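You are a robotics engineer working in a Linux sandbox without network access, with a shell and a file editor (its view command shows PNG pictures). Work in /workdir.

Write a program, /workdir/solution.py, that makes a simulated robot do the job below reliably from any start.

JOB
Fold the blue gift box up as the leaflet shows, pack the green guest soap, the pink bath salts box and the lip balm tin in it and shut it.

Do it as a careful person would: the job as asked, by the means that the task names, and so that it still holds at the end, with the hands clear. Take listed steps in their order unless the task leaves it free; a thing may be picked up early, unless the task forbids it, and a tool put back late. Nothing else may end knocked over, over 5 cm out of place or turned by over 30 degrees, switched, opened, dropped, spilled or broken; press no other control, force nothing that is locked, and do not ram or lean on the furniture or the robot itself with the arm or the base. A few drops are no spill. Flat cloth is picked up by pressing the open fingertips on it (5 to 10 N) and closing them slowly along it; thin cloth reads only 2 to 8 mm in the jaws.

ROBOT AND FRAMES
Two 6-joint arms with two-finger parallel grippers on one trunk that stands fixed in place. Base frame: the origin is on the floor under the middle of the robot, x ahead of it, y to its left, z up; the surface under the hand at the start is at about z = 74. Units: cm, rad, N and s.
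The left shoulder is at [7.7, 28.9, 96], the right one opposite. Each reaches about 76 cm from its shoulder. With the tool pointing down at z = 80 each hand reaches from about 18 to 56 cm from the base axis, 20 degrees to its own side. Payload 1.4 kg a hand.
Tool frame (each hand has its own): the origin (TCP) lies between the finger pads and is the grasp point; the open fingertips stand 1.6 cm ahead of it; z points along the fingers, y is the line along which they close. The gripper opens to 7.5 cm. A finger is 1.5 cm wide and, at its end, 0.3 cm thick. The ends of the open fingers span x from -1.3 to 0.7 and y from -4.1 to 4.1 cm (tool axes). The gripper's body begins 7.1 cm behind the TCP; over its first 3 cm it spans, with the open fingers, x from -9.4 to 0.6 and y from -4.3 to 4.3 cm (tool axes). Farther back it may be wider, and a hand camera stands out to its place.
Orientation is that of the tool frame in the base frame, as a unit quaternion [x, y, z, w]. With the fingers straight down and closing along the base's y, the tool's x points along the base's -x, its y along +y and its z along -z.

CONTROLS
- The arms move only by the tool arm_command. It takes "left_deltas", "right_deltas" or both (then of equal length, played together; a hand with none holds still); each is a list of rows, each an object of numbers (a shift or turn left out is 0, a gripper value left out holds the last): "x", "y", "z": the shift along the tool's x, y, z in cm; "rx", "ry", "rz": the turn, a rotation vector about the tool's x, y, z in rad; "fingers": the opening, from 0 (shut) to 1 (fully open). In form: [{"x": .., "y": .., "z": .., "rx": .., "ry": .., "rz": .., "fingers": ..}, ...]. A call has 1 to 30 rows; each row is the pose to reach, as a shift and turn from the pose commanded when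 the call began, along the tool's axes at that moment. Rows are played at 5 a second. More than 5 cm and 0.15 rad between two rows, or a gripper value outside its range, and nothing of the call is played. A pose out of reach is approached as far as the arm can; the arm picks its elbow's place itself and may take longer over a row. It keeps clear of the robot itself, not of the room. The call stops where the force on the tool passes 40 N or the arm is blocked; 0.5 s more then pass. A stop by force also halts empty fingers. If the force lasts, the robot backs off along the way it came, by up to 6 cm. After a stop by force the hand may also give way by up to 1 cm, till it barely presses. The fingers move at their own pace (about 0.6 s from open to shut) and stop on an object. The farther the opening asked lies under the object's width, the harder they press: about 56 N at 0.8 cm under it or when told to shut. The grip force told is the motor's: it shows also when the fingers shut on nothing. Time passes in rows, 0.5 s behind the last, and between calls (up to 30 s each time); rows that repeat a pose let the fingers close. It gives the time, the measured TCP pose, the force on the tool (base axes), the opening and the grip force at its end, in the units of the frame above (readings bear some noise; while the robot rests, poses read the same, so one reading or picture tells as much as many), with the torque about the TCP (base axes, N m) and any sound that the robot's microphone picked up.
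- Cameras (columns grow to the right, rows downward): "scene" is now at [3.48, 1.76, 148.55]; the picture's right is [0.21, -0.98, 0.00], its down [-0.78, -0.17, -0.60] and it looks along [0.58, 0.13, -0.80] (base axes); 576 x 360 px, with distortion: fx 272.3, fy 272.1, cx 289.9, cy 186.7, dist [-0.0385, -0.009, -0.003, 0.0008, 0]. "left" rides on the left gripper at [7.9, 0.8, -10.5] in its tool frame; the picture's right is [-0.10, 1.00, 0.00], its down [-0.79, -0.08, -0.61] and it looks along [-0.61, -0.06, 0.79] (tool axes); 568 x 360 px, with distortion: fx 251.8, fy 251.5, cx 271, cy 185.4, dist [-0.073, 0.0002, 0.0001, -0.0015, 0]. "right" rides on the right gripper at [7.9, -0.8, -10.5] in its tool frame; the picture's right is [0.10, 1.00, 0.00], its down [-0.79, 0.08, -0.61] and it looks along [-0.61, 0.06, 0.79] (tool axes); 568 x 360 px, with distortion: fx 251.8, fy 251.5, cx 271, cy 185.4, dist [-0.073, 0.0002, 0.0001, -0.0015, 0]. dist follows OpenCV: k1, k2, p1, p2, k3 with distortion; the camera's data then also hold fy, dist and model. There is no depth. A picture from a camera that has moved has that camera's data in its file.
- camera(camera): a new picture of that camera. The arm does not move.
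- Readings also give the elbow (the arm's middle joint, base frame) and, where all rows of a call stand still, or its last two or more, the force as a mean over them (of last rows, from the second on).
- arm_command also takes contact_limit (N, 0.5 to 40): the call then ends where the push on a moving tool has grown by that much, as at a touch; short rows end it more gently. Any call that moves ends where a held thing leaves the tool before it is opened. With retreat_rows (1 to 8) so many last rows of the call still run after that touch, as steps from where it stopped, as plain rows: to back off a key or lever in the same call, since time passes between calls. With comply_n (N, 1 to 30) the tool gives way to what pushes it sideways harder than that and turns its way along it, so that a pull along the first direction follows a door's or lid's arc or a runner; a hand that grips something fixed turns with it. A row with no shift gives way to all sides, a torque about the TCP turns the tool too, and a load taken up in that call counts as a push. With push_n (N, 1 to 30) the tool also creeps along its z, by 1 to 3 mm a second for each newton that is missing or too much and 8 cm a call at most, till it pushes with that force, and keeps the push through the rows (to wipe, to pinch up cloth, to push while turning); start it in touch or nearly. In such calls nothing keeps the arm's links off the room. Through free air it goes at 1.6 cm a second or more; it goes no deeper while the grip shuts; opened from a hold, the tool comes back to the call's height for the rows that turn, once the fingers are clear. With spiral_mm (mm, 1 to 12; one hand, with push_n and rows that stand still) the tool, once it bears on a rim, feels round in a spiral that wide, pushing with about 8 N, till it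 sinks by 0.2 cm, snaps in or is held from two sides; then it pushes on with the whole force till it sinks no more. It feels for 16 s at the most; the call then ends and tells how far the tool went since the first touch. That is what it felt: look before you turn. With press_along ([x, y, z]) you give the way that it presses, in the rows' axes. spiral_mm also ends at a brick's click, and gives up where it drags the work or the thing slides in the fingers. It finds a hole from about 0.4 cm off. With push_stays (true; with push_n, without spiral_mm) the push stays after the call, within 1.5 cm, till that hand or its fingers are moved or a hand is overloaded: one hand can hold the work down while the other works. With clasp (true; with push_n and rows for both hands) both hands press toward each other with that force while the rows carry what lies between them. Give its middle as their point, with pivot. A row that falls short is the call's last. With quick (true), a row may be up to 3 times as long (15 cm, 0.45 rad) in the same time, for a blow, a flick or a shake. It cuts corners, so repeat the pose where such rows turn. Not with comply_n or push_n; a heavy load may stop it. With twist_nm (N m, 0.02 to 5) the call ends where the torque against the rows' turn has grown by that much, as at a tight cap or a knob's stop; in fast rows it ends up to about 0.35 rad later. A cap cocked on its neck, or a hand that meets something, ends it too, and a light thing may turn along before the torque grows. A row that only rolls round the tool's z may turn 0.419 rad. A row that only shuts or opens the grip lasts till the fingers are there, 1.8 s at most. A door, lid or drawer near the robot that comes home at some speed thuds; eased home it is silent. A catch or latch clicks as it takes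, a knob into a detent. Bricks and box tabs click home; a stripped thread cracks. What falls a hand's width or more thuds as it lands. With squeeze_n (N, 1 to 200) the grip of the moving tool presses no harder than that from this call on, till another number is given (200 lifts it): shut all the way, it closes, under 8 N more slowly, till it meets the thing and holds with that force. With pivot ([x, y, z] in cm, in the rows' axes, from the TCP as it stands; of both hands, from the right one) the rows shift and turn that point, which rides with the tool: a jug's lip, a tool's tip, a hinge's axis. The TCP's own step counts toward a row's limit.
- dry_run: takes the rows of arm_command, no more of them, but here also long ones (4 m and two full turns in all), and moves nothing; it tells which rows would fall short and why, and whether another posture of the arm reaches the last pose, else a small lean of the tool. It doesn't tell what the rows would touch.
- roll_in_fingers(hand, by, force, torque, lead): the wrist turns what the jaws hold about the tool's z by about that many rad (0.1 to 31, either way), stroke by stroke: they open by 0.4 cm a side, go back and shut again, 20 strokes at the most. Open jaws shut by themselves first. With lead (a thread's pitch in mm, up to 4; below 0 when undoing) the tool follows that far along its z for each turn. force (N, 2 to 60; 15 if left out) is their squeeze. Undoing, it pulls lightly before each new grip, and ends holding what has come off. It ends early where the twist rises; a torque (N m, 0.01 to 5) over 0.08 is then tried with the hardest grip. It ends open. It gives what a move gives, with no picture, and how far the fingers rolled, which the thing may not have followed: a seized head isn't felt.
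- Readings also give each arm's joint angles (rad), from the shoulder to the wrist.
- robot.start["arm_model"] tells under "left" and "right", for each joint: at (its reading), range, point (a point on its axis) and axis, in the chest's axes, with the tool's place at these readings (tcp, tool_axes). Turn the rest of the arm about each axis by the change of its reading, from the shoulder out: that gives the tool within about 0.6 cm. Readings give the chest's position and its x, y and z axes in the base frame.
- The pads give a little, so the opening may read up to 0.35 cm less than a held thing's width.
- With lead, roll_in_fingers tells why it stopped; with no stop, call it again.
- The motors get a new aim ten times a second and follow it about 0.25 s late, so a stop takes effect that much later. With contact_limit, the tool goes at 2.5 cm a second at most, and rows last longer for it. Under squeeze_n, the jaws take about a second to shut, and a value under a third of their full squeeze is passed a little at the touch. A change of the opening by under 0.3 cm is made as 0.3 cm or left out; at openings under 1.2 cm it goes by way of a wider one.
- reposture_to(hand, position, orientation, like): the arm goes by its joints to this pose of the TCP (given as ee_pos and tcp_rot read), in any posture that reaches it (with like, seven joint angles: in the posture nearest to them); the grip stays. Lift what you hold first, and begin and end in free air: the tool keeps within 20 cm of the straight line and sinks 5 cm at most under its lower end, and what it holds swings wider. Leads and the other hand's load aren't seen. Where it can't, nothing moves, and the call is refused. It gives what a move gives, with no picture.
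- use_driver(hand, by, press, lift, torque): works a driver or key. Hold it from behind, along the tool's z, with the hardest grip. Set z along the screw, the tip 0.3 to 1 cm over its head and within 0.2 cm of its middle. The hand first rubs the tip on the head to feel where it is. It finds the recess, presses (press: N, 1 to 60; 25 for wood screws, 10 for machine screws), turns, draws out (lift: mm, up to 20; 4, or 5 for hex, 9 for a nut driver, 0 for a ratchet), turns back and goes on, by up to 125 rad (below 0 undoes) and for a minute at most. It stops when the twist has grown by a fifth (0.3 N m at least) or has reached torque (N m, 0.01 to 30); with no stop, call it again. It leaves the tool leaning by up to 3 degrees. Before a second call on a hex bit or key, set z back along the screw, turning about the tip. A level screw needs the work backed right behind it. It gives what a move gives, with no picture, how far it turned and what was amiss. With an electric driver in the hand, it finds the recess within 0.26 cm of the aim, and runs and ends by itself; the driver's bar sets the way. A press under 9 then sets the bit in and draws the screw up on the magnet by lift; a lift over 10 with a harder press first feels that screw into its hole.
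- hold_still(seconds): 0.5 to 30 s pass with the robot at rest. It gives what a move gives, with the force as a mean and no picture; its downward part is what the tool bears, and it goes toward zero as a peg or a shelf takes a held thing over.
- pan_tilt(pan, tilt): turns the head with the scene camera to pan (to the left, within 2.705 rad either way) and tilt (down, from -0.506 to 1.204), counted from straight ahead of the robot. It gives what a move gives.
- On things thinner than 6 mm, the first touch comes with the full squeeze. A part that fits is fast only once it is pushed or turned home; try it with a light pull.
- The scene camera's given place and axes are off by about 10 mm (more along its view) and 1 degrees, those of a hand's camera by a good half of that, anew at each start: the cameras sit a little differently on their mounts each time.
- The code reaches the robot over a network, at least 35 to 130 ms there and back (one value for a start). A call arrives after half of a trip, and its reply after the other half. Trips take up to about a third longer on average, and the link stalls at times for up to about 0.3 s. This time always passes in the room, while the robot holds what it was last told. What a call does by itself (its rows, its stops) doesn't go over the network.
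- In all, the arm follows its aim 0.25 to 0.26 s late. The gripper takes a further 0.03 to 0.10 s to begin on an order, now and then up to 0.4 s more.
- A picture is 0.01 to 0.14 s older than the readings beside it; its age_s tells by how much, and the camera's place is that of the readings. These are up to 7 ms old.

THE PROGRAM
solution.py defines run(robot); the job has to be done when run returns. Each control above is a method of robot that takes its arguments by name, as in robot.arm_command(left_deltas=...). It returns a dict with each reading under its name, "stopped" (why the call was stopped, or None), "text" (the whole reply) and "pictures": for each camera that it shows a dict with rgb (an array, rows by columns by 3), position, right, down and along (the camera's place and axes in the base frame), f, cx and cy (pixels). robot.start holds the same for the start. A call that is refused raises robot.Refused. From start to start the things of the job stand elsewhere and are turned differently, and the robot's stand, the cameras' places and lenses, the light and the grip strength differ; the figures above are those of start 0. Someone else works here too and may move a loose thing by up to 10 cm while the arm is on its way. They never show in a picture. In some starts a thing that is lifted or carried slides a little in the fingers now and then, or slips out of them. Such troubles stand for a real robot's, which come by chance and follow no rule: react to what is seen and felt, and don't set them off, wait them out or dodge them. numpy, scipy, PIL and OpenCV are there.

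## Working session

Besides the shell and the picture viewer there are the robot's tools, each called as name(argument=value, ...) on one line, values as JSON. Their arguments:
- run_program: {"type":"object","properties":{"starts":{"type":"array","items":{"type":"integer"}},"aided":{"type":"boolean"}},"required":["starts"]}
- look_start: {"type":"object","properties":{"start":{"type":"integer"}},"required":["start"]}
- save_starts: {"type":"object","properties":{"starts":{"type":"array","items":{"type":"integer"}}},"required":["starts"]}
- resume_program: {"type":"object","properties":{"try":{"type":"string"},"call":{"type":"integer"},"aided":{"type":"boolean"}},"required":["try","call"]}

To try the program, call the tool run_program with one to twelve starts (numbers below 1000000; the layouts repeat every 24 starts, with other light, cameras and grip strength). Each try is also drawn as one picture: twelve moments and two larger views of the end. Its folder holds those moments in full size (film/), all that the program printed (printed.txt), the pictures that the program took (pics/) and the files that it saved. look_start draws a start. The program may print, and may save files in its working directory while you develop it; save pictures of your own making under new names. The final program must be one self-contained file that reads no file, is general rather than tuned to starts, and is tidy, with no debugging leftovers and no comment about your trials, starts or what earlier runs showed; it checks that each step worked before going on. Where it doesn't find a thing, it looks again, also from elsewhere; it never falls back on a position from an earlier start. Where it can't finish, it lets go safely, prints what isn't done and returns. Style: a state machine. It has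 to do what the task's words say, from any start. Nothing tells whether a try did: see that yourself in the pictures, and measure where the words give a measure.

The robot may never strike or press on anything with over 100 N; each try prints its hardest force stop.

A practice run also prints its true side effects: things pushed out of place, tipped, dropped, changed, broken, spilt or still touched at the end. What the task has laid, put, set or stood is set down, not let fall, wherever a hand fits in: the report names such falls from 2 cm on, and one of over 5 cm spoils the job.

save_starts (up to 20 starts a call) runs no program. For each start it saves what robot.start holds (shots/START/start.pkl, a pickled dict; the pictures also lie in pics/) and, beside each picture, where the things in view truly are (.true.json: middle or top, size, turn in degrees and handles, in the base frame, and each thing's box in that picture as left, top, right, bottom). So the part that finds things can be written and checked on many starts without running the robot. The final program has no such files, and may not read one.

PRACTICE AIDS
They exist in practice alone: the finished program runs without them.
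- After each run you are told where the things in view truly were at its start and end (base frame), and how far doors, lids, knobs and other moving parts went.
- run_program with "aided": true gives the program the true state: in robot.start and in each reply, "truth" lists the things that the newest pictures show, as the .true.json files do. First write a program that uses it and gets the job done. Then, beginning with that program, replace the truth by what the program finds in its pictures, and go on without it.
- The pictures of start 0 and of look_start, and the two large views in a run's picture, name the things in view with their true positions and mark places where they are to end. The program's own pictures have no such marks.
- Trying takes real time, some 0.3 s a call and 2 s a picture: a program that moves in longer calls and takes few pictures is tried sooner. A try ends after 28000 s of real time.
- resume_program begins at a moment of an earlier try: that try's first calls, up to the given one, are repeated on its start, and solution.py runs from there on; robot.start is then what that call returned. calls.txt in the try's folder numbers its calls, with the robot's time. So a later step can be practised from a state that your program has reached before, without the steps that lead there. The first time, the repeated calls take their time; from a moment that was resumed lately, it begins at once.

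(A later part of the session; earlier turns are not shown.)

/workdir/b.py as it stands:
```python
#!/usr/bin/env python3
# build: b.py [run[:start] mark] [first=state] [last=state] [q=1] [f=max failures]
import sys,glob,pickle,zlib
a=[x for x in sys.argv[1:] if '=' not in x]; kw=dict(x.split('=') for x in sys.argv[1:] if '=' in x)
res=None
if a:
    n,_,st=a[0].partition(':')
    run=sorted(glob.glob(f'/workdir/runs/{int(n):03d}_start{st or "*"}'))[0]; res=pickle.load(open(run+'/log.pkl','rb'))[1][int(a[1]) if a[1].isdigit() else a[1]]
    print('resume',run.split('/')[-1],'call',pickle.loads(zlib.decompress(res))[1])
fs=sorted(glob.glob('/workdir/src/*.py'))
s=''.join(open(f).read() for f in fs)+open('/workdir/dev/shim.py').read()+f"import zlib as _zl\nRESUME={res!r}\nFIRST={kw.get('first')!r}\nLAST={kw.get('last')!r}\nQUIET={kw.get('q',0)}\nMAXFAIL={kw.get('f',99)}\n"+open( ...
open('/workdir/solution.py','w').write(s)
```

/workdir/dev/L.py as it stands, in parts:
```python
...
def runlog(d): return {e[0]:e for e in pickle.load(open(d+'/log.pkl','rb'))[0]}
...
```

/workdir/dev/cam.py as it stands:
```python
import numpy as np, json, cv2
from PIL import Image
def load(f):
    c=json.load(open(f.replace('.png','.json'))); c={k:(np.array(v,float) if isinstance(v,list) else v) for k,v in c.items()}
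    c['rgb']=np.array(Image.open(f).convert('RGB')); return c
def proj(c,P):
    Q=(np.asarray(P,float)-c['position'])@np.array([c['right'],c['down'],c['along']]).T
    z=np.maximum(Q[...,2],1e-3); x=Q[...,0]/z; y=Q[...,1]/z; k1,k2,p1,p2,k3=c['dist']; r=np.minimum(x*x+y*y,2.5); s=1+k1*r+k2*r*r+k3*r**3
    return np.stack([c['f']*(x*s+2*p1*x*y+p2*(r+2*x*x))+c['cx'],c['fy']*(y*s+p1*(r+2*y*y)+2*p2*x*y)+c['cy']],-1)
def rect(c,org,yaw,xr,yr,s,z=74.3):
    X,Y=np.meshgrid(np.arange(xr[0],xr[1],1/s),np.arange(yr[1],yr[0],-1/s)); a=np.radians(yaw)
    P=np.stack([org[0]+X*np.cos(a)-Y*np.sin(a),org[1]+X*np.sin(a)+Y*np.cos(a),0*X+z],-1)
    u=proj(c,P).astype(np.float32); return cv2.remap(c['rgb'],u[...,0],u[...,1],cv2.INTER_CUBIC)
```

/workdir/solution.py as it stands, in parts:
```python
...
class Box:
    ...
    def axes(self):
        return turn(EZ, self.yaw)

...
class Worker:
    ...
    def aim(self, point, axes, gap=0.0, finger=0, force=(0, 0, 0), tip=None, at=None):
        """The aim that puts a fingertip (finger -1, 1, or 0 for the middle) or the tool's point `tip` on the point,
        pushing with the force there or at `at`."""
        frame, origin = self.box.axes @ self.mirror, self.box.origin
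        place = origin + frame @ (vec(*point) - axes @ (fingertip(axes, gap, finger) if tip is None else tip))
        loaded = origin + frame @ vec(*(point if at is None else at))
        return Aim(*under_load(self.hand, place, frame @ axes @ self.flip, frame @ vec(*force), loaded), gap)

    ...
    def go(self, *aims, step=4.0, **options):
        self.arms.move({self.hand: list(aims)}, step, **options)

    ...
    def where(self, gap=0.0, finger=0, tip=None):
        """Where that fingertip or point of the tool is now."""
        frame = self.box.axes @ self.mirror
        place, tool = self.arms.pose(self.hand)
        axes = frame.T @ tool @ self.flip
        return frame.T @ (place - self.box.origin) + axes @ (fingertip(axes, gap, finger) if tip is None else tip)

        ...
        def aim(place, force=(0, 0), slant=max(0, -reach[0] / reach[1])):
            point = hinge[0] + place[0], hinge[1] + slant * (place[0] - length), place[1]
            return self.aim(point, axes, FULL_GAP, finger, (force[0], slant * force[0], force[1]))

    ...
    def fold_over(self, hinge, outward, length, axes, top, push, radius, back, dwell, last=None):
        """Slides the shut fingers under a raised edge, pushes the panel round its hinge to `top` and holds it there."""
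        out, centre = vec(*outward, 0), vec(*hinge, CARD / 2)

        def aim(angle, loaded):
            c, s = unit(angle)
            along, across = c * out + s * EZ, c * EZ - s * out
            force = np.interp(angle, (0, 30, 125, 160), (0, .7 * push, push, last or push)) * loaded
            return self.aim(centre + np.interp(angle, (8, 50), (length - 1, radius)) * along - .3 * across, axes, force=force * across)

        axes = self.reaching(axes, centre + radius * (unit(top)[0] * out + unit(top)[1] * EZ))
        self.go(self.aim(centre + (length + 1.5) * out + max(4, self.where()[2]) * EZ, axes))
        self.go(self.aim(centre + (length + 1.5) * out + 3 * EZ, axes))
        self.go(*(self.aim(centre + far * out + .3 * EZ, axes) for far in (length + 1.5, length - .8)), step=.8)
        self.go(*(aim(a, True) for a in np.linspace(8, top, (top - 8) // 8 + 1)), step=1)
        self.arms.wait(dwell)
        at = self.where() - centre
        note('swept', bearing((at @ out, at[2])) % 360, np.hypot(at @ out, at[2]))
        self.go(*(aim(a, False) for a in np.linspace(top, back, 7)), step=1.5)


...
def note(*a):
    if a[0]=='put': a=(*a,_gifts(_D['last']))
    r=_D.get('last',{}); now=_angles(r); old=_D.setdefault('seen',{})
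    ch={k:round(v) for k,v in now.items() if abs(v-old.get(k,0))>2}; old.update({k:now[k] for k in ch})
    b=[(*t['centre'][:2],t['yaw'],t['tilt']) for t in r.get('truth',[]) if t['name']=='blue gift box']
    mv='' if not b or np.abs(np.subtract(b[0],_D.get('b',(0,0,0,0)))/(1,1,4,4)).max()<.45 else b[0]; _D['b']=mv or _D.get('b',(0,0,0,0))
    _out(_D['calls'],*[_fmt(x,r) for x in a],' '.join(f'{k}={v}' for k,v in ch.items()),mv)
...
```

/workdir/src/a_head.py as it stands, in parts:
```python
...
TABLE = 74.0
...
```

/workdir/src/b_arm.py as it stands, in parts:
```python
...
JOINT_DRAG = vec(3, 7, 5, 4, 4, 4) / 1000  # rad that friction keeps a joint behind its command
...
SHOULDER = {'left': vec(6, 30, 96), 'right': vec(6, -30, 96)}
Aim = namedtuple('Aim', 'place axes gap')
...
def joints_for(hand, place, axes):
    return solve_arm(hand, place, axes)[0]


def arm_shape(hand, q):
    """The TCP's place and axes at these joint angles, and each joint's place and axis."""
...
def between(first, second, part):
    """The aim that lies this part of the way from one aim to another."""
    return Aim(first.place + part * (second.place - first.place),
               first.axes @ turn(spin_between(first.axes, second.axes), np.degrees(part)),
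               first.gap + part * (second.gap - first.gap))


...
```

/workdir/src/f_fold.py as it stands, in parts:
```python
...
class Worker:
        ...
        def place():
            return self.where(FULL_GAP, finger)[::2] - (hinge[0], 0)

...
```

View /workdir/runs/080_start64/chk.png

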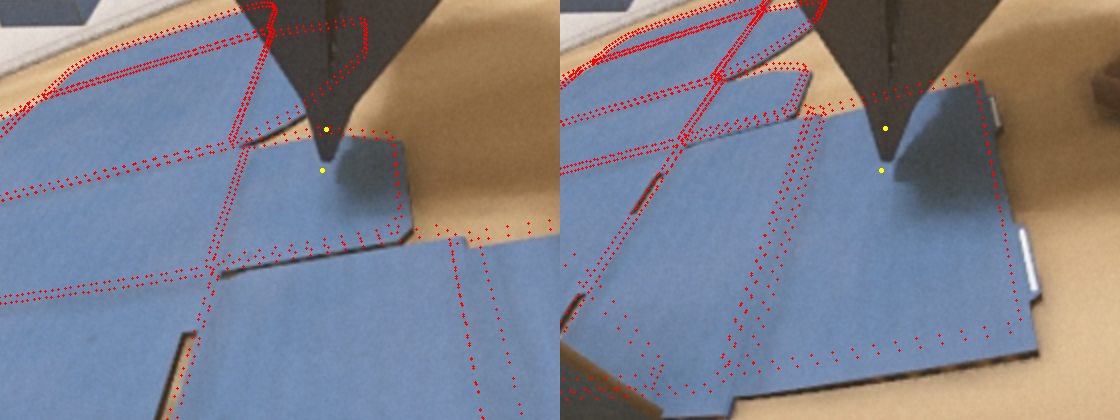

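```bash
cd /workdir; ./b.py 78:64 "right back ear3" "last=right front ear" f=0; python3 - <<'E'
s=open('solution.py').read()
s=s.replace("        self.go(*(aim(a, True) for a in np.linspace(8, top, (top - 8) // 8 + 1)), step=1)\n","""        for part in np.array_split(np.linspace(8, top, (top - 8) // 8 + 1),8):
            self.go(*(aim(a, True) for a in part), step=1); note('sw',part[-1],self.where(),self.box.axes.T@self.arms.last['right_wrist_force']); self.arms.robot.camera(camera='right')
""")
open('solution.py','w').write(s)
E
```

```text
resume 078_start64 call 213
```

resume_program(try="runs/078_start64", call=213, aided=true)

```text
start 64: the program ran to its end; ended at 491 s after 30 calls; force stops 0; side effects: gift box is still touched; picture: runs/081_start64/film.png
truly, at the start (base frame, cm): blue gift box middle [39.6, 23.4, 74.1], turned -70.0 degrees; green guest soap middle [47.0, -25.7, 75.4], turned -144.0 degrees; blue gift box inside top [39.9, 23.5, 74.3], turned -70.0 degrees; pink bath salts box middle [42.4, -19.4, 75.4], turned -144.0 degrees; lip balm tin middle [37.8, -13.0, 75.3], turned -144.0 degrees; wooden gift tray middle [42.4, -19.4, 74.5], turned -144.0 degrees; blue gift box front wall middle [31.1, 20.3, 74.1], turned to 0.0 degrees (shut 90.0, open 0.0); blue gift box right front ear middle [35.4, 8.9, 74.1], turned to -0.0 degrees (shut 90.0, open 0.0); blue gift box right outer wall middle [44.1, 11.2, 74.1], turned to -0.0 degrees (shut 90.0, open 0.0); blue gift box left front ear middle [27.0, 31.7, 74.1], turned to -0.0 degrees (shut 90.0, open 0.0); blue gift box right inner wall middle [46.5, 4.7, 74.1], turned to 0.0 degrees (shut 90.0, open 0.0); blue gift box right wall top middle [45.3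, 7.9, 74.1], turned to 0.0 degrees (shut 90.0, open 0.0); blue gift box left outer wall middle [35.0, 35.6, 74.1], turned to -0.0 degrees (shut 90.0, open 0.0); blue gift box back wall middle [48.1, 26.5, 74.1], turned to -0.0 degrees (shut 90.0, open 0.0); blue gift box right back ear middle [52.1, 15.1, 74.1], turned to 0.0 degrees (shut 90.0, open 0.0); blue gift box left wall top middle [33.8, 38.8, 74.1], turned to 0.0 degrees (shut 90.0, open 0.0)
truly, at the end (base frame, cm): blue gift box middle [39.8, 20.7, 74.1], turned -93.0 degrees; green guest soap middle [47.0, -25.7, 75.4], turned -144.0 degrees; blue gift box inside top [40.2, 20.7, 74.3], turned -93.0 degrees; pink bath salts box middle [42.4, -19.4, 75.4], turned -144.0 degrees; lip balm tin middle [37.8, -13.0, 75.3], turned -144.0 degrees; blue gift box left front ear middle [36.7, 30.7, 77.5], turned to 82.8 degrees (shut 90.0, open 0.0); blue gift box left back ear middle [49.3, 29.8, 76.8], turned to 86.8 degrees (shut 90.0, open 0.0); blue gift box left outer wall middle [40.6, 33.7, 74.2], turned to 0.3 degrees (shut 90.0, open 0.0); blue gift box back wall middle [48.9, 20.2, 74.1], turned to 0.0 degrees (shut 90.0, open 0.0); blue gift box front wall middle [33.6, 21.1, 77.2], turned to 82.7 degrees (shut 90.0, open 0.0); blue gift box left inner wall middle [40.8, 36.4, 77.9], turned to 3.5 degrees (shut 90.0, open 0.0); blue gift box left wall top middle [40.8, 36.8, 74.5], turned to 93.9 degrees (shut 90.0, open 0.0); blue gift box right inner wall middle [38.7, 0.8, 74.2], turned to -0.0 degrees (shut 90.0, open 0.0); blue gift box right wall top middle [38.9, 4.3, 74.2], turned to 0.5 degrees (shut 90.0, open 0.0); blue gift box lid middle [57.8, 19.7, 74.2], turned to -0.0 degrees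 (shut 90.0, open 0.0); blue gift box left lid wing middle [58.5, 30.7, 74.2], turned to 0.1 degrees (shut 90.0, open 0.0)
truly, parts that move: blue gift box front wall turns from 90 (shut) to 0 (open) degrees: 0 at the start, 0 to 82.8 on the way, 82.7 at the end; blue gift box right front ear turns from 90 (shut) to 0 (open) degrees: -0 at the start, -3.5 to -0 on the way, -3.4 at the end; blue gift box right outer wall turns from 90 (shut) to 0 (open) degrees: -0 at the start, -0 to 0.3 on the way, 0 at the end; blue gift box left front ear turns from 90 (shut) to 0 (open) degrees: -0 at the start, -0 to 83 on the way, 82.8 at the end; blue gift box right inner wall turns from 90 (shut) to 0 (open) degrees: 0 at the start, 0 to 0 on the way, -0 at the end; blue gift box right wall top turns from 90 (shut) to 0 (open) degrees: 0 at the start, 0 to 0.7 on the way, 0.5 at the end; blue gift box left outer wall turns from 90 (shut) to 0 (open) degrees: -0 at the start, -0 to 0.3 on the way, 0.3 at the end; blue gift box back wall turns from 90 (shut) to 0 (open) degrees: -0 at the start, -0 to 0.2 on the way, 0 at the end
## right back ear call 213
217 holding left [-5.14  1.83  0.05] Lfe=83 Lbe=87 front=83 Lin=4 Ltop=94 Rbe=46 (39.9, 20.7, -93.0, 0)
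218 seen 232 0.0 err(-1.3 0.7 2.0)  
222 sw 24.56 [12.85  9.11  3.03] [ 0.2 -0.1 -0.3] Rbe=53 
224 sw 49.39 [11.27  9.09  4.6 ] [ 2.84 -2.55 -0.4 ] Rbe=74 
226 sw 74.22 [9.83 8.87 5.3 ] [ 1.13 -1.78 -0.1 ] Rbe=90 
228 sw 90.78 [8.35 8.89 5.65] [ 2.44 -2.46 -0.2 ] Rbe=47 
230 sw 107.33 [7.27 8.53 5.19] [-0.51  0.79  0.  ]  
232 sw 123.89 [6.61 8.4  4.3 ] [ 1.01 -0.58 -0.2 ]  
234 sw 140.44 [6.1  8.17 3.02] [ 2.48 -4.46  1.  ]  
236 sw 157.0 [6.08 8.11 1.77] [-0.2 -0.   0.7]  
238 swept 154.85 3.82  
242 seen 215 0.0 err(-1.2 0.7 2.1)  
242 fold right back ear 52  
right back ear the right back ear has not stayed up
243 end
```

```bash
cd /workdir; ./m.py 81 4 1 right crop=150,0,430,230
```

```text
8 (1120, 460)
```

View /tmp/m.png

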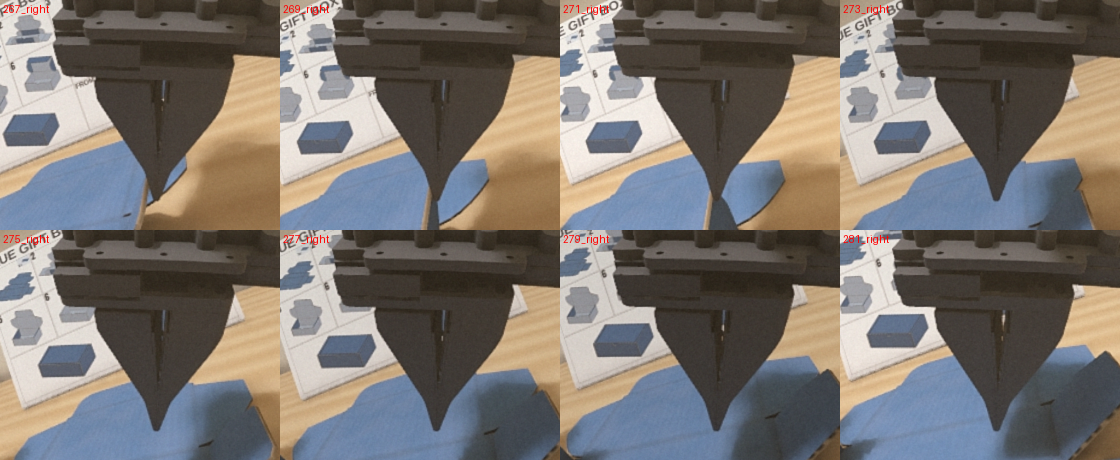

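```bash
cd /workdir; cat > /tmp/a.py <<'E'
exec(open('/workdir/dev/L.py').read())
import zlib
for d in sorted(glob.glob('/workdir/runs/078_*')):
    L=runlog(d); M=pickle.load(open(d+'/log.pkl','rb'))[1]; zero=pickle.loads(zlib.decompress(list(M.values())[-1]))[2][3]
    c0=pickle.loads(zlib.decompress(M['left back ear']))[1]; out=[]
    for h in ('left','right'):
        rows=[]; prev=None
        for c,e in L.items():
            r=e[3]
            if c<c0 or e[1]!='arm_command' or r.get('stopped'): continue
            a=e[2][h]
            moved=prev is not None and np.linalg.norm(a[0]-prev)>2; prev=a[0]
            if not moved or a[0][2]<TABLE+9 or r[h+'_gripper_force']>10 and r[h+'_finger_gap']>.1: continue
            q=joints_for(h,np.array(r[h+'_ee_pos']),Rotation.from_quat(r[h+'_tcp_rot']).as_matrix())+zero[h]
            p=arm_shape(h,q)[0]; rows.append((np.linalg.norm(p[:2]-SHOULDER[h][:2]),*(p-a[0]),*(1000*(q-joints_for(h,a[0],a[1])))))
        R=np.array(rows); far=R[R[:,0]>(35 if h=='left' else 42)]
        out+=[h[0],len(far),'dz %.2f±%.2f'%(np.median(far[:,3]),1.48*np.median(abs(far[:,3]-np.median(far[:,3])))),np.median(far[:,4:],0).round(0)]
    print(d[-2:],*out)
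E
python3 /tmp/a.py
```

```text
49 l 31 dz 0.10±0.22 [-2. -5.  2. -1. -0.  5.] r 33 dz -0.07±0.31 [-2.  2. -4.  6. -1. -5.]
50 l 30 dz 0.04±0.08 [-1. -1.  1.  1. -2. -0.] r 40 dz -0.42±0.41 [ 12.  17. -24.  40.  39.   5.]
51 l 21 dz 0.36±0.18 [ -4. -13.   6.  -4.  -1.   2.] r 28 dz 0.15±0.14 [-2. -2. -4.  3.  1.  2.]
52 l 23 dz -0.46±0.64 [ -4.  29. -17.  21.  -5.  -5.] r 36 dz 0.06±0.16 [-1. -3.  4.  1.  1. -1.]
55 l 21 dz 0.04±0.25 [-3.  2. -5.  5. -0. -1.] r 28 dz -0.50±0.67 [ -2.  12. -14.  35.   1.  -3.]
60 l 26 dz -0.06±0.41 [ 1.  1. -0.  1.  4.  5.] r 40 dz 0.06±0.74 [-2. -0. -9.  9. -3. -5.]
64 l 12 dz -0.05±0.09 [-5. -0.  3. -2.  1.  3.] r 19 dz 0.64±0.11 [ -6.  -5. -14.   9.  -6.  -2.]
68 l 20 dz -1.05±0.87 [  7.  41. -28.  39.   9.   1.] r 28 dz -0.09±0.27 [ -0.   0.   3.  -1. -15.   2.]
```

```bash
cd /workdir; cat > dev/fr.py <<'E'
exec(open('/workdir/dev/L.py').read())
import zlib
def samples(d,h):
    L=runlog(d); M=pickle.load(open(d+'/log.pkl','rb'))[1]
    c0=pickle.loads(zlib.decompress(M['calibrate']))[1]; c1=pickle.loads(zlib.decompress(M['square the blank']))[1]; out=[]
    for c in range(c0+1,c1):
        e=L[c]; r=e[3]; a,b=Aim(*L[c-1][2][h]),Aim(*e[2][h])
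        if e[1]!='arm_command' or np.linalg.norm(a.place-b.place)<1: continue
        Q=np.array([joints_for(h,*between(a,b,p)[:2]) for p in np.linspace(0,1,30)]); lead=np.zeros(6); run=np.zeros(6)
        for dq in np.diff(Q,axis=0): lead=np.clip(lead+1.5*dq,-JOINT_DRAG,JOINT_DRAG); run=np.clip(run+dq,-.04,.04)
        q=joints_for(h,np.array(r[h+'_ee_pos']),Rotation.from_quat(r[h+'_tcp_rot']).as_matrix())
        out.append((1000*(q-Q[-1]-lead),run/.04,np.linalg.norm(b.place[:2]-SHOULDER[h][:2])))
    return out
if __name__=='__main__':
  for d in sorted(glob.glob('/workdir/runs/078_*')):
    for h in ('left','right'):
        S=samples(d,h); E=np.array([s[0] for s in S]); U=np.array([s[1] for s in S]); o=[]
        for j in range(6):
            k=abs(U[:,j])>.9; A=np.c_[-U[k,j],np.ones(k.sum())]; x=np.linalg.lstsq(A,E[k,j],rcond=None)[0]
            o.append('%3.0f%+3.0f±%.0f'%(*x,np.std(E[k,j]-A@x)))
        print(d[-2:],h[0],len(S),' | '.join(o))
E
python3 dev/fr.py
```

```text
49 l 7   4 -2±3 |   8 +1±5 |  11 +3±6 |   9 -0±6 |   5 -0±1 |   8 -2±2
49 r 7   2 +0±2 |   8 -2±5 |  12 +2±11 |   8 +1±7 |   5 +3±2 |   2 +2±1
50 l 6   4 +0±2 |   3 -2±2 |   2 +3±1 |   1 -2±2 |   5 +1±1 |   4 +2±2
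50 r 7   3 +1±2 |   8 -4±6 |   5 +7±9 |   4 -3±6 |   5 +3±1 |   3 +4±2
51 l 7   4 -2±4 |   8 +1±3 |   6 +2±4 |   4 -0±3 |   4 -0±2 |   4 +0±4
51 r 9   4 -1±2 |   6 +2±5 |   3 -0±9 |   2 -1±6 |   4 -1±3 |   4 -2±2
52 l 7   4 +0±3 |   6 -3±4 |   6 +4±4 |   5 -2±3 |   5 -0±1 |   4 -0±4
52 r 6   2 +0±1 |   7 -0±3 |   4 +3±5 |   2 +0±2 |   2 +1±3 |   1 +2±1
55 l 7   3 +1±2 |   6 -3±3 |   7 +6±6 |   5 -1±4 |   3 +1±3 |   5 +1±2
55 r 9   4 +0±2 |   5 -1±4 |   4 -0±6 |   2 +2±4 |   4 +0±3 |   3 -1±2
60 l 6   5 -1±3 |   7 -1±4 |   6 -0±5 |   5 +3±4 |   5 -1±2 |   6 +1±3
60 r 7   3 +0±1 |   8 -1±3 |   9 -1±3 |   6 +4±3 |   5 -0±3 |   4 +1±2
64 l 6   3 -2±1 |   5 -0±5 |   6 +1±5 |   5 -1±2 |   3 -2±2 |   5 -3±1
64 r 6   3 +1±1 |   4 -2±4 |   2 +3±4 |   3 -3±3 |   4 +1±0 |   3 +3±2
68 l 7   2 -1±2 |   6 -2±4 |   7 +7±1 |   3 -5±2 |   2 -1±1 |   3 +3±2
68 r 9   3 +0±1 |   6 -3±2 |   5 +5±5 |   5 -3±4 |   6 +0±2 |   4 -2±2
```

```bash
cd /workdir; ls; wc -l src/*; cat b.py
```

```text
b.py
chk.sh
dev
e.sh
m.py
mont.py
old
p.sh
pics
runs
shots
solution.py
src
start0
tab.py
   71 src/a_head.py
  177 src/b_arm.py
   95 src/c_card.py
  236 src/d_sight.py
   65 src/e_route.py
  152 src/f_fold.py
  695 src/g_job.py
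   65 src/h_states.py
 1556 total
#!/usr/bin/env python3
# build: b.py [run[:start] mark] [first=state] [last=state] [q=1] [f=max failures]
import sys,glob,pickle,zlib
a=[x for x in sys.argv[1:] if '=' not in x]; kw=dict(x.split('=') for x in sys.argv[1:] if '=' in x)
res=None
if a:
    n,_,st=a[0].partition(':')
    run=sorted(glob.glob(f'/workdir/runs/{int(n):03d}_start{st or "*"}'))[0]; res=pickle.load(open(run+'/log.pkl','rb'))[1][int(a[1]) if a[1].isdigit() else a[1]]
    print('resume',run.split('/')[-1],'call',pickle.loads(zlib.decompress(res))[1])
fs=sorted(glob.glob('/workdir/src/*.py'))
s=''.join(open(f).read() for f in fs)+open('/workdir/dev/shim.py').read()+f"import zlib as _zl\nRESUME={res!r}\nFIRST={kw.get('first')!r}\nLAST={kw.get('last')!r}\nQUIET={kw.get('q',0)}\nMAXFAIL={kw.get('f',99)}\n"+open('/workdir/dev/runner.py').read()
open('/workdir/solution.py','w').write(s)
```

```bash
cd /workdir; cat src/a_head.py src/b_arm.py
```

```text
"""Fold the blue gift box, pack the three gifts in it and shut it.

Box frame: X to the right, Y toward the lid, z up from the table, origin in the middle of the box's floor.
Work on a side is written for the right side and mirrored for the left one (side = RIGHT or LEFT).
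"""
import re
from collections import Counter, namedtuple
from itertools import product

import cv2
import numpy as np
from scipy.optimize import least_squares
from scipy.spatial.transform import Rotation

TABLE = 74.0
RIGHT, LEFT = 1, -1
HAND = {RIGHT: 'right', LEFT: 'left'}
FULL_GAP = 7.5
EX, EY, EZ = np.eye(3)
TCP = np.zeros(3)


class Failed(Exception):
    """A step did not work."""


def check(good, trouble):
    if not good:
        raise Failed(trouble)


def tried(action, *arguments):
    """Whether the action went through."""
    try:
        action(*arguments)
    except Failed as trouble:
        print(trouble)
        return False
    return True


def vec(*parts):
    return np.array(parts, float)


def unit(degrees):
    return vec(np.cos(np.radians(degrees)), np.sin(np.radians(degrees)))


def bearing(way):
    return np.degrees(np.arctan2(way[1], way[0]))


def turn(axis, degrees):
    return cv2.Rodrigues(np.radians(degrees) * np.asarray(axis, float))[0]


def spin_between(first, second):
    """The rotation vector from one set of axes to another, in the first one's axes."""
    return Rotation.from_matrix(first.T @ second).as_rotvec()


def nudged(place, axes, change):
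    """A pose shifted (cm) and turned (degrees) along its own axes."""
    return place + axes @ change[:3], axes @ turn(change[3:], 1)


def wrap(degrees):
    return (degrees + 180) % 360 - 180


# ---------------------------------------------------------------- arms

JOINT_LOW = vec(-2.583, -1.536, 0.45, -1.536, 0.035, -2.059)
JOINT_HIGH = vec(3.019, 2.059, 3.054, 1.536, 3.107, 2.059)
JOINT_STIFFNESS = vec(80, 80, 80, 10, 10, 10)
JOINT_DRAG = vec(3, 7, 5, 4, 4, 4) / 1000  # rad that friction keeps a joint behind its command
UPPER_ARM, FOREARM, FOREARM_RISE, WRIST, HAND_LENGTH, HAND_OFFSET = 26.4, 24.5, 6.0, 7.4, 16.63, 4.4
LONGEST_SPAN = 51.25
MOST_GIVE = 14.0  # an arm that trails its command much farther counts as blocked
SHOULDER = {'left': vec(6, 30, 96), 'right': vec(6, -30, 96)}
Aim = namedtuple('Aim', 'place axes gap')


def solve_arm(hand, place, axes):
    """The joint angles that come nearest to this pose of the TCP, and by how much the arm is too short for it."""
    s = 1 if hand == 'left' else -1
    wrist = place - HAND_LENGTH * axes[:, 2] - HAND_OFFSET * axes[:, 0] - SHOULDER[hand]
    swing = np.arctan2(wrist[1], wrist[0])
    local = turn(EZ, -np.degrees(swing)) @ axes
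    yaw, pitch = np.arcsin(np.clip(local[1, 2], -1, 1)), np.arctan2(-local[2, 2], local[0, 2])
    out, up = np.hypot(*wrist[:2]) - 2 - WRIST * np.cos(pitch), wrist[2] + WRIST * np.sin(pitch)
    lower, slope, lack = np.hypot(FOREARM, FOREARM_RISE), np.arctan2(up, out), np.hypot(out, up) - LONGEST_SPAN
    span = LONGEST_SPAN + min(lack, 0)
    first = slope + np.arccos((UPPER_ARM ** 2 + span ** 2 - lower ** 2) / (2 * UPPER_ARM * span))
    second = np.arctan2(span * np.sin(slope) - UPPER_ARM * np.sin(first), span * np.cos(slope) - UPPER_ARM * np.cos(first))
    second -= np.arctan2(FOREARM_RISE, FOREARM)
    rest = (turn(EY, np.degrees(pitch)) @ turn(EZ, np.degrees(yaw))).T @ local
    roll = np.arctan2(rest[2, 1], rest[1, 1])
    return vec(-s * swing, np.pi / 2 - first, first - second, pitch + second, np.pi / 2 + s * yaw, -s * roll), lack


def joints_for(hand, place, axes):
    return solve_arm(hand, place, axes)[0]


def arm_shape(hand, q):
    """The TCP's place and axes at these joint angles, and each joint's place and axis."""
    s = 1 if hand == 'left' else -1
    plane, root = turn(EZ, np.degrees(-s * q[0])), SHOULDER[hand]
    first, second = np.pi / 2 - q[1], np.pi / 2 - q[1] - q[2]
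    pitch = q[3] - second

    def along(slope):
        return plane @ vec(np.cos(slope), 0, np.sin(slope))

    shoulder = root + 2 * along(0)
    elbow = shoulder + UPPER_ARM * along(first)
    knuckle = elbow + FOREARM * along(second) + FOREARM_RISE * along(second + np.pi / 2)
    wrist = knuckle + WRIST * along(-pitch)
    pitched = plane @ turn(EY, np.degrees(pitch))
    yawed = pitched @ turn(EZ, np.degrees(s * (q[4] - np.pi / 2)))
    axes = yawed @ turn(EX, np.degrees(-s * q[5])) @ turn(EY, 90)
    place = wrist + HAND_LENGTH * axes[:, 2] + HAND_OFFSET * axes[:, 0]
    spins = [-s * EZ, plane[:, 1], plane[:, 1], plane[:, 1], s * pitched[:, 2], -s * yawed[:, 0]]
    return place, axes, np.array([root, shoulder, elbow, knuckle, wrist, wrist]), np.array(spins)


def within_reach(hand, place, axes, spare=1.0):
    """Whether the arm gets to this pose with `spare` cm to go and no joint at its end."""
    q, lack = solve_arm(hand, place, axes)
    return lack < -spare and min((q - JOINT_LOW).min(), (JOINT_HIGH - q).min()) > .06


def under_load(hand, place, axes, force, at):
    """The pose to command so that the soft arm rests at this pose while its point `at` pushes with `force`, or with
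    less where the arm would give way too far."""
    if not np.any(force):
        return place, axes
    q = joints_for(hand, place, axes)
    _, _, points, spins = arm_shape(hand, q)
    bend = np.cross(spins, (at - points) / 100) @ force / JOINT_STIFFNESS
    give = np.linalg.norm(arm_shape(hand, q + bend)[0] - place)
    return arm_shape(hand, q + bend * min(1, MOST_GIVE / give))[:2]


def attitude(camera, nod=0.0, tilt=0.0):
    """Tool axes with the fingers down and the camera toward this heading; nod swings the fingertips away from the
    camera's side, tilt swings them to the left of that heading."""
    return turn(EZ, camera) @ turn(EX, tilt) @ turn(EY, nod) @ np.diag([1.0, -1, -1])


def between(first, second, part):
    """The aim that lies this part of the way from one aim to another."""
    return Aim(first.place + part * (second.place - first.place),
               first.axes @ turn(spin_between(first.axes, second.axes), np.degrees(part)),
               first.gap + part * (second.gap - first.gap))


class Arms:
    """Moves both arms by true poses in the base frame and keeps track of what was last commanded."""

    def __init__(self, robot):
        self.robot, self.last = robot, robot.start
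        self.zero = {hand: np.zeros(6) for hand in HAND.values()}  # true joint angles less their readings
        self.aim, self.sent, self.lead = {}, {}, {}
        self.busy = ()  # the hands that moved last
        self.clicks = 0  # heard so far
        for hand in HAND.values():
            self.start_anew(hand, self.gap(hand))

    def start_anew(self, hand, gap):
        """Takes the measured pose as the commanded one."""
        self.aim[hand], self.sent[hand], self.lead[hand] = Aim(*self.pose(hand), gap), self.reading(hand), np.zeros(6)

    def reading(self, hand):
        return np.array(self.last[hand + '_ee_pos'], float), Rotation.from_quat(self.last[hand + '_tcp_rot']).as_matrix()

    def pose(self, hand):
        return arm_shape(hand, joints_for(hand, *self.reading(hand)) + self.zero[hand])[:2]

    def gap(self, hand):
        return float(self.last[hand + '_finger_gap'])

    def take(self, reply):
        self.last = reply
        self.clicks += str(reply.get('heard')).count('click')

    def wait(self, seconds):
        self.take(self.robot.hold_still(seconds=seconds))

    def steps(self, hand, aims, step):
        """The aims with so many poses between them that no row is longer than step."""
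        rows, before = [], self.aim[hand]
        for aim in aims:
            count = 1 + int(max(np.linalg.norm(aim.place - before.place) / min(3.3, step),
                                np.linalg.norm(spin_between(before.axes, aim.axes)) / min(.09, step / 12)))
            rows += [between(before, aim, part) for part in np.arange(1, count + 1) / count]
            before = aim
        return rows

    def move(self, paths, step=4.0, restarts=3, **options):
        """Plays {hand: [aims]} and raises Failed where the moving hands are stopped. It goes on where the stop only
        came from card slipping off a finger, or from the friction in an arm that holds still."""
        rows = {hand: self.steps(hand, aims, step) for hand, aims in paths.items()}
        count, self.busy = max(map(len, rows.values())), tuple(paths)
        for first in range(0, count, 30):
            deltas, before = {}, (dict(self.aim), dict(self.sent), dict(self.lead))
            for hand, aims in rows.items():
                part = [aims[min(i, len(aims) - 1)] for i in range(first, min(count, first + 30))]
                start = self.sent[hand]
                deltas[hand + '_deltas'] = [self.row(start, self.send(hand, aim), aim.gap) for aim in part]
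            try:
                self.take(self.robot.arm_command(**deltas, **options))
            except self.robot.Refused as refusal:
                self.aim, self.sent, self.lead = before
                raise Failed(str(refusal))
            stop, held = self.last['stopped'], {hand: aim for hand, aim in self.aim.items() if hand not in rows}
            for hand in HAND.values():
                if stop or any(key.startswith(hand + ' hand out of reach') for key in self.last):
                    self.start_anew(hand, self.aim[hand].gap)
            if stop:
                check(restarts and ('left the tool' in stop or any(f'({hand} hand)' in stop for hand in held)), stop)
                for hand, aim in held.items():
                    self.press(hand, aim, .9)
                done = first + int(re.search(r'\d+', stop).group())
                return self.move({hand: aims[done:] or aims[-1:] for hand, aims in rows.items()}, step, restarts - 1, **options)

    def press(self, hand, aim, share=1.0):
        """Leans toward an aim that lies beyond what the hand touches; less far, if the arm takes that for a blockage."""
        start = self.aim[hand]
        check(any(tried(self.move, {hand: [between(start, aim, share * part)]}, 1.2, 0) for part in (1, .75, .55)),
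              f'the {hand} hand cannot hold the card down')

    def send(self, hand, aim):
        """Takes the aim as the next one and gives the pose to command: each joint a little ahead, against its friction."""
        before, q = joints_for(hand, *self.aim[hand][:2]), joints_for(hand, *aim[:2])
        self.lead[hand] = np.clip(self.lead[hand] + 1.5 * (q - before), -JOINT_DRAG, JOINT_DRAG)
        q = np.clip(q + self.lead[hand] - self.zero[hand], JOINT_LOW + .02, JOINT_HIGH - .02)
        self.aim[hand], self.sent[hand] = aim, arm_shape(hand, q)[:2]
        return self.sent[hand]

    @staticmethod
    def row(start, pose, gap):
        values = (*start[1].T @ (pose[0] - start[0]), *spin_between(start[1], pose[1]), np.clip(gap / FULL_GAP, 0, 1))
        return dict(zip(('x', 'y', 'z', 'rx', 'ry', 'rz', 'fingers'), map(float, values)))
```

```bash
cd /workdir; cat src/f_fold.py
```

```text
# ---------------------------------------------------------------- a hand at work


def fingertip(axes, gap, finger):
    """Tool coordinates of the end of a finger's pad; of a nodding hand, its lower corner."""
    return vec(np.clip(-4 * axes[2, 0], -.5, .5), finger * gap / 2, 1.6)


class Worker:
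    """One hand at work in the box's frame, mirrored for the left side."""

    def __init__(self, arms, box, hand, side):
        self.arms, self.box, self.hand = arms, box, hand
        self.mirror = np.diag([side, 1.0, 1.0])
        self.flip = np.diag([1.0, side, 1.0])

    @property
    def gap(self):
        return self.arms.gap(self.hand)

    def aim(self, point, axes, gap=0.0, finger=0, force=(0, 0, 0), tip=None, at=None):
        """The aim that puts a fingertip (finger -1, 1, or 0 for the middle) or the tool's point `tip` on the point,
        pushing with the force there or at `at`."""
        frame, origin = self.box.axes @ self.mirror, self.box.origin
        place = origin + frame @ (vec(*point) - axes @ (fingertip(axes, gap, finger) if tip is None else tip))
        loaded = origin + frame @ vec(*(point if at is None else at))
        return Aim(*under_load(self.hand, place, frame @ axes @ self.flip, frame @ vec(*force), loaded), gap)

    def reaching(self, axes, *points, tip=None, most=22):
        """These axes, nodded so much more that the arm gets to all the points."""
        for extra in range(most + 1):
            nodded = axes @ turn(EY, -extra)
            if all(within_reach(self.hand, *self.aim(point, nodded, tip=tip)[:2]) for point in points):
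                break
        if extra: note('  extra nod', self.hand, extra)
        return nodded

    def go(self, *aims, step=4.0, **options):
        self.arms.move({self.hand: list(aims)}, step, **options)

    def press(self, aim):
        self.arms.press(self.hand, aim)

    def where(self, gap=0.0, finger=0, tip=None):
        """Where that fingertip or point of the tool is now."""
        frame = self.box.axes @ self.mirror
        place, tool = self.arms.pose(self.hand)
        axes = frame.T @ tool @ self.flip
        return frame.T @ (place - self.box.origin) + axes @ (fingertip(axes, gap, finger) if tip is None else tip)

    def rise(self, height):
        """Straight up till the TCP is that far over the table."""
        gap = self.arms.aim[self.hand].gap
        place, axes = self.arms.pose(self.hand)
        self.go(Aim(place + .5 * EZ, axes, gap), Aim(vec(*place[:2], max(place[2] + .5, TABLE + height)), axes, gap))

    def let_go(self, height):
        """Eases off, opens the fingers and rises."""
        place, axes = self.arms.pose(self.hand)
        self.go(Aim(place, axes, self.arms.aim[self.hand].gap))
        self.go(Aim(place, axes, min(FULL_GAP, self.gap + 3)))
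        self.rise(height)

    def back_out(self):
        """Gets clear of whatever the fingers are at: eases off, opens them if they pinch, and draws back along them."""
        place, axes = self.arms.pose(self.hand)
        gap = min(FULL_GAP, self.gap + 2) if self.gap > .1 else 0
        self.go(Aim(place, axes, self.arms.aim[self.hand].gap))
        self.go(Aim(place, axes, gap), squeeze_n=200)
        self.go(Aim(place - 5 * axes[:, 2], axes, gap), step=2)
        self.rise(20)

    def is_at(self, point, within, tip=None):
        return np.linalg.norm(self.where(tip=tip) - point) < within

    def stand_by(self):
        """Up and out to the worker's side, where the hand hides nothing of the box."""
        self.rise(12)
        self.go(self.aim((22, 1, 13), attitude(-90, 15, -15)))

    def check_pinch(self, what):
        check(.1 < self.gap < .55, f'the fingers do not hold the {what}')

    def hold_down(self, point, axes, force):
        x, y = point
        axes = self.reaching(axes, (x, y, .3), (x, y, 8))
        self.go(self.aim((x, y, 11), axes))
        self.go(self.aim((x, y, 1.5), axes), step=2.5)
        self.go(self.aim((x, y, .3), axes), step=1.2)
        self.press(self.aim((x, y, .3), axes, force=-force * EZ))
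        note('holding', self.hand, self.where())

    def lift_edge(self, hinge, length, axes, top, push=5.0):
        """Presses a finger pad against the outer edge of a flat side panel and carries the edge up on its arc.
        The finger comes in across its arm's reach: pushed along that, it would dig in or ride up."""
        axes = self.reaching(axes, (hinge[0] + length - 5, hinge[1], 4))
        finger = 1 if axes[0, 1] > 0 else -1
        reach = (self.box.origin - SHOULDER[self.hand]) @ self.box.axes @ self.mirror + (hinge[0] + length, hinge[1], 0)

        def aim(place, force=(0, 0), slant=max(0, -reach[0] / reach[1])):
            point = hinge[0] + place[0], hinge[1] + slant * (place[0] - length), place[1]
            return self.aim(point, axes, FULL_GAP, finger, (force[0], slant * force[0], force[1]))

        def place():
            return self.where(FULL_GAP, finger)[::2] - (hinge[0], 0)

        start = length + 1.3
        self.go(aim((start, 10)))
        self.go(aim((start, 1.4)), step=3)
        self.go(aim((start, .1), (0, -4)), step=.6)
        floor = place()[1]
        self.go(aim((start, floor), (0, -2)), aim((length, floor), (-push, -2)), step=.6)
        for _ in range(4):
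            edge = vec(place()[0], floor)
            check(edge[0] > length - 1.3, "the finger missed the card's edge")
            self.go(aim(edge, (-2, -4)), aim(edge, (-push, -3)), aim(edge, (-push, -1.5)), step=.6)
            if abs(place()[0] - edge[0]) < .15:
                break
        pivot = place() - (length, 0)
        note('edge', _, floor, pivot, self.where(FULL_GAP, finger)[1] - hinge[1])
        check(abs(pivot[0]) < 1.3, "the finger missed the card's edge")
        angle = led = 0
        for _ in range(3):
            arc = np.arange(led, led + top - angle + 8, 3)
            self.go(*(aim(pivot + length * unit(a), -push * unit(.8 * a) + unit(a + 90), 0) for a in arc), step=.7)
            angle, led = bearing(place() - pivot), arc[-1]
            note('carried', np.linalg.norm(place() - pivot) - length, angle, self.where(FULL_GAP, finger)[1] - hinge[1])
            if angle > top - 4:
                break
        self.go(*(aim(pivot + far * unit(a), slant=0) for far, a in ((length, angle), (length + 1.5, angle), (length + 1.5, 30))), step=1.5)

    def fold_over(self, hinge, outward, length, axes, top, push, radius, back, dwell, last=None):
        """Slides the shut fingers under a raised edge, pushes the panel round its hinge to `top` and holds it there."""
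        out, centre = vec(*outward, 0), vec(*hinge, CARD / 2)

        def aim(angle, loaded):
            c, s = unit(angle)
            along, across = c * out + s * EZ, c * EZ - s * out
            force = np.interp(angle, (0, 30, 125, 160), (0, .7 * push, push, last or push)) * loaded
            return self.aim(centre + np.interp(angle, (8, 50), (length - 1, radius)) * along - .3 * across, axes, force=force * across)

        axes = self.reaching(axes, centre + radius * (unit(top)[0] * out + unit(top)[1] * EZ))
        self.go(self.aim(centre + (length + 1.5) * out + max(4, self.where()[2]) * EZ, axes))
        self.go(self.aim(centre + (length + 1.5) * out + 3 * EZ, axes))
        self.go(*(self.aim(centre + far * out + .3 * EZ, axes) for far in (length + 1.5, length - .8)), step=.8)
        self.go(*(aim(a, True) for a in np.linspace(8, top, (top - 8) // 8 + 1)), step=1)
        self.arms.wait(dwell)
        at = self.where() - centre
        note('swept', bearing((at @ out, at[2])) % 360, np.hypot(at @ out, at[2]))
        self.go(*(aim(a, False) for a in np.linspace(top, back, 7)), step=1.5)
```

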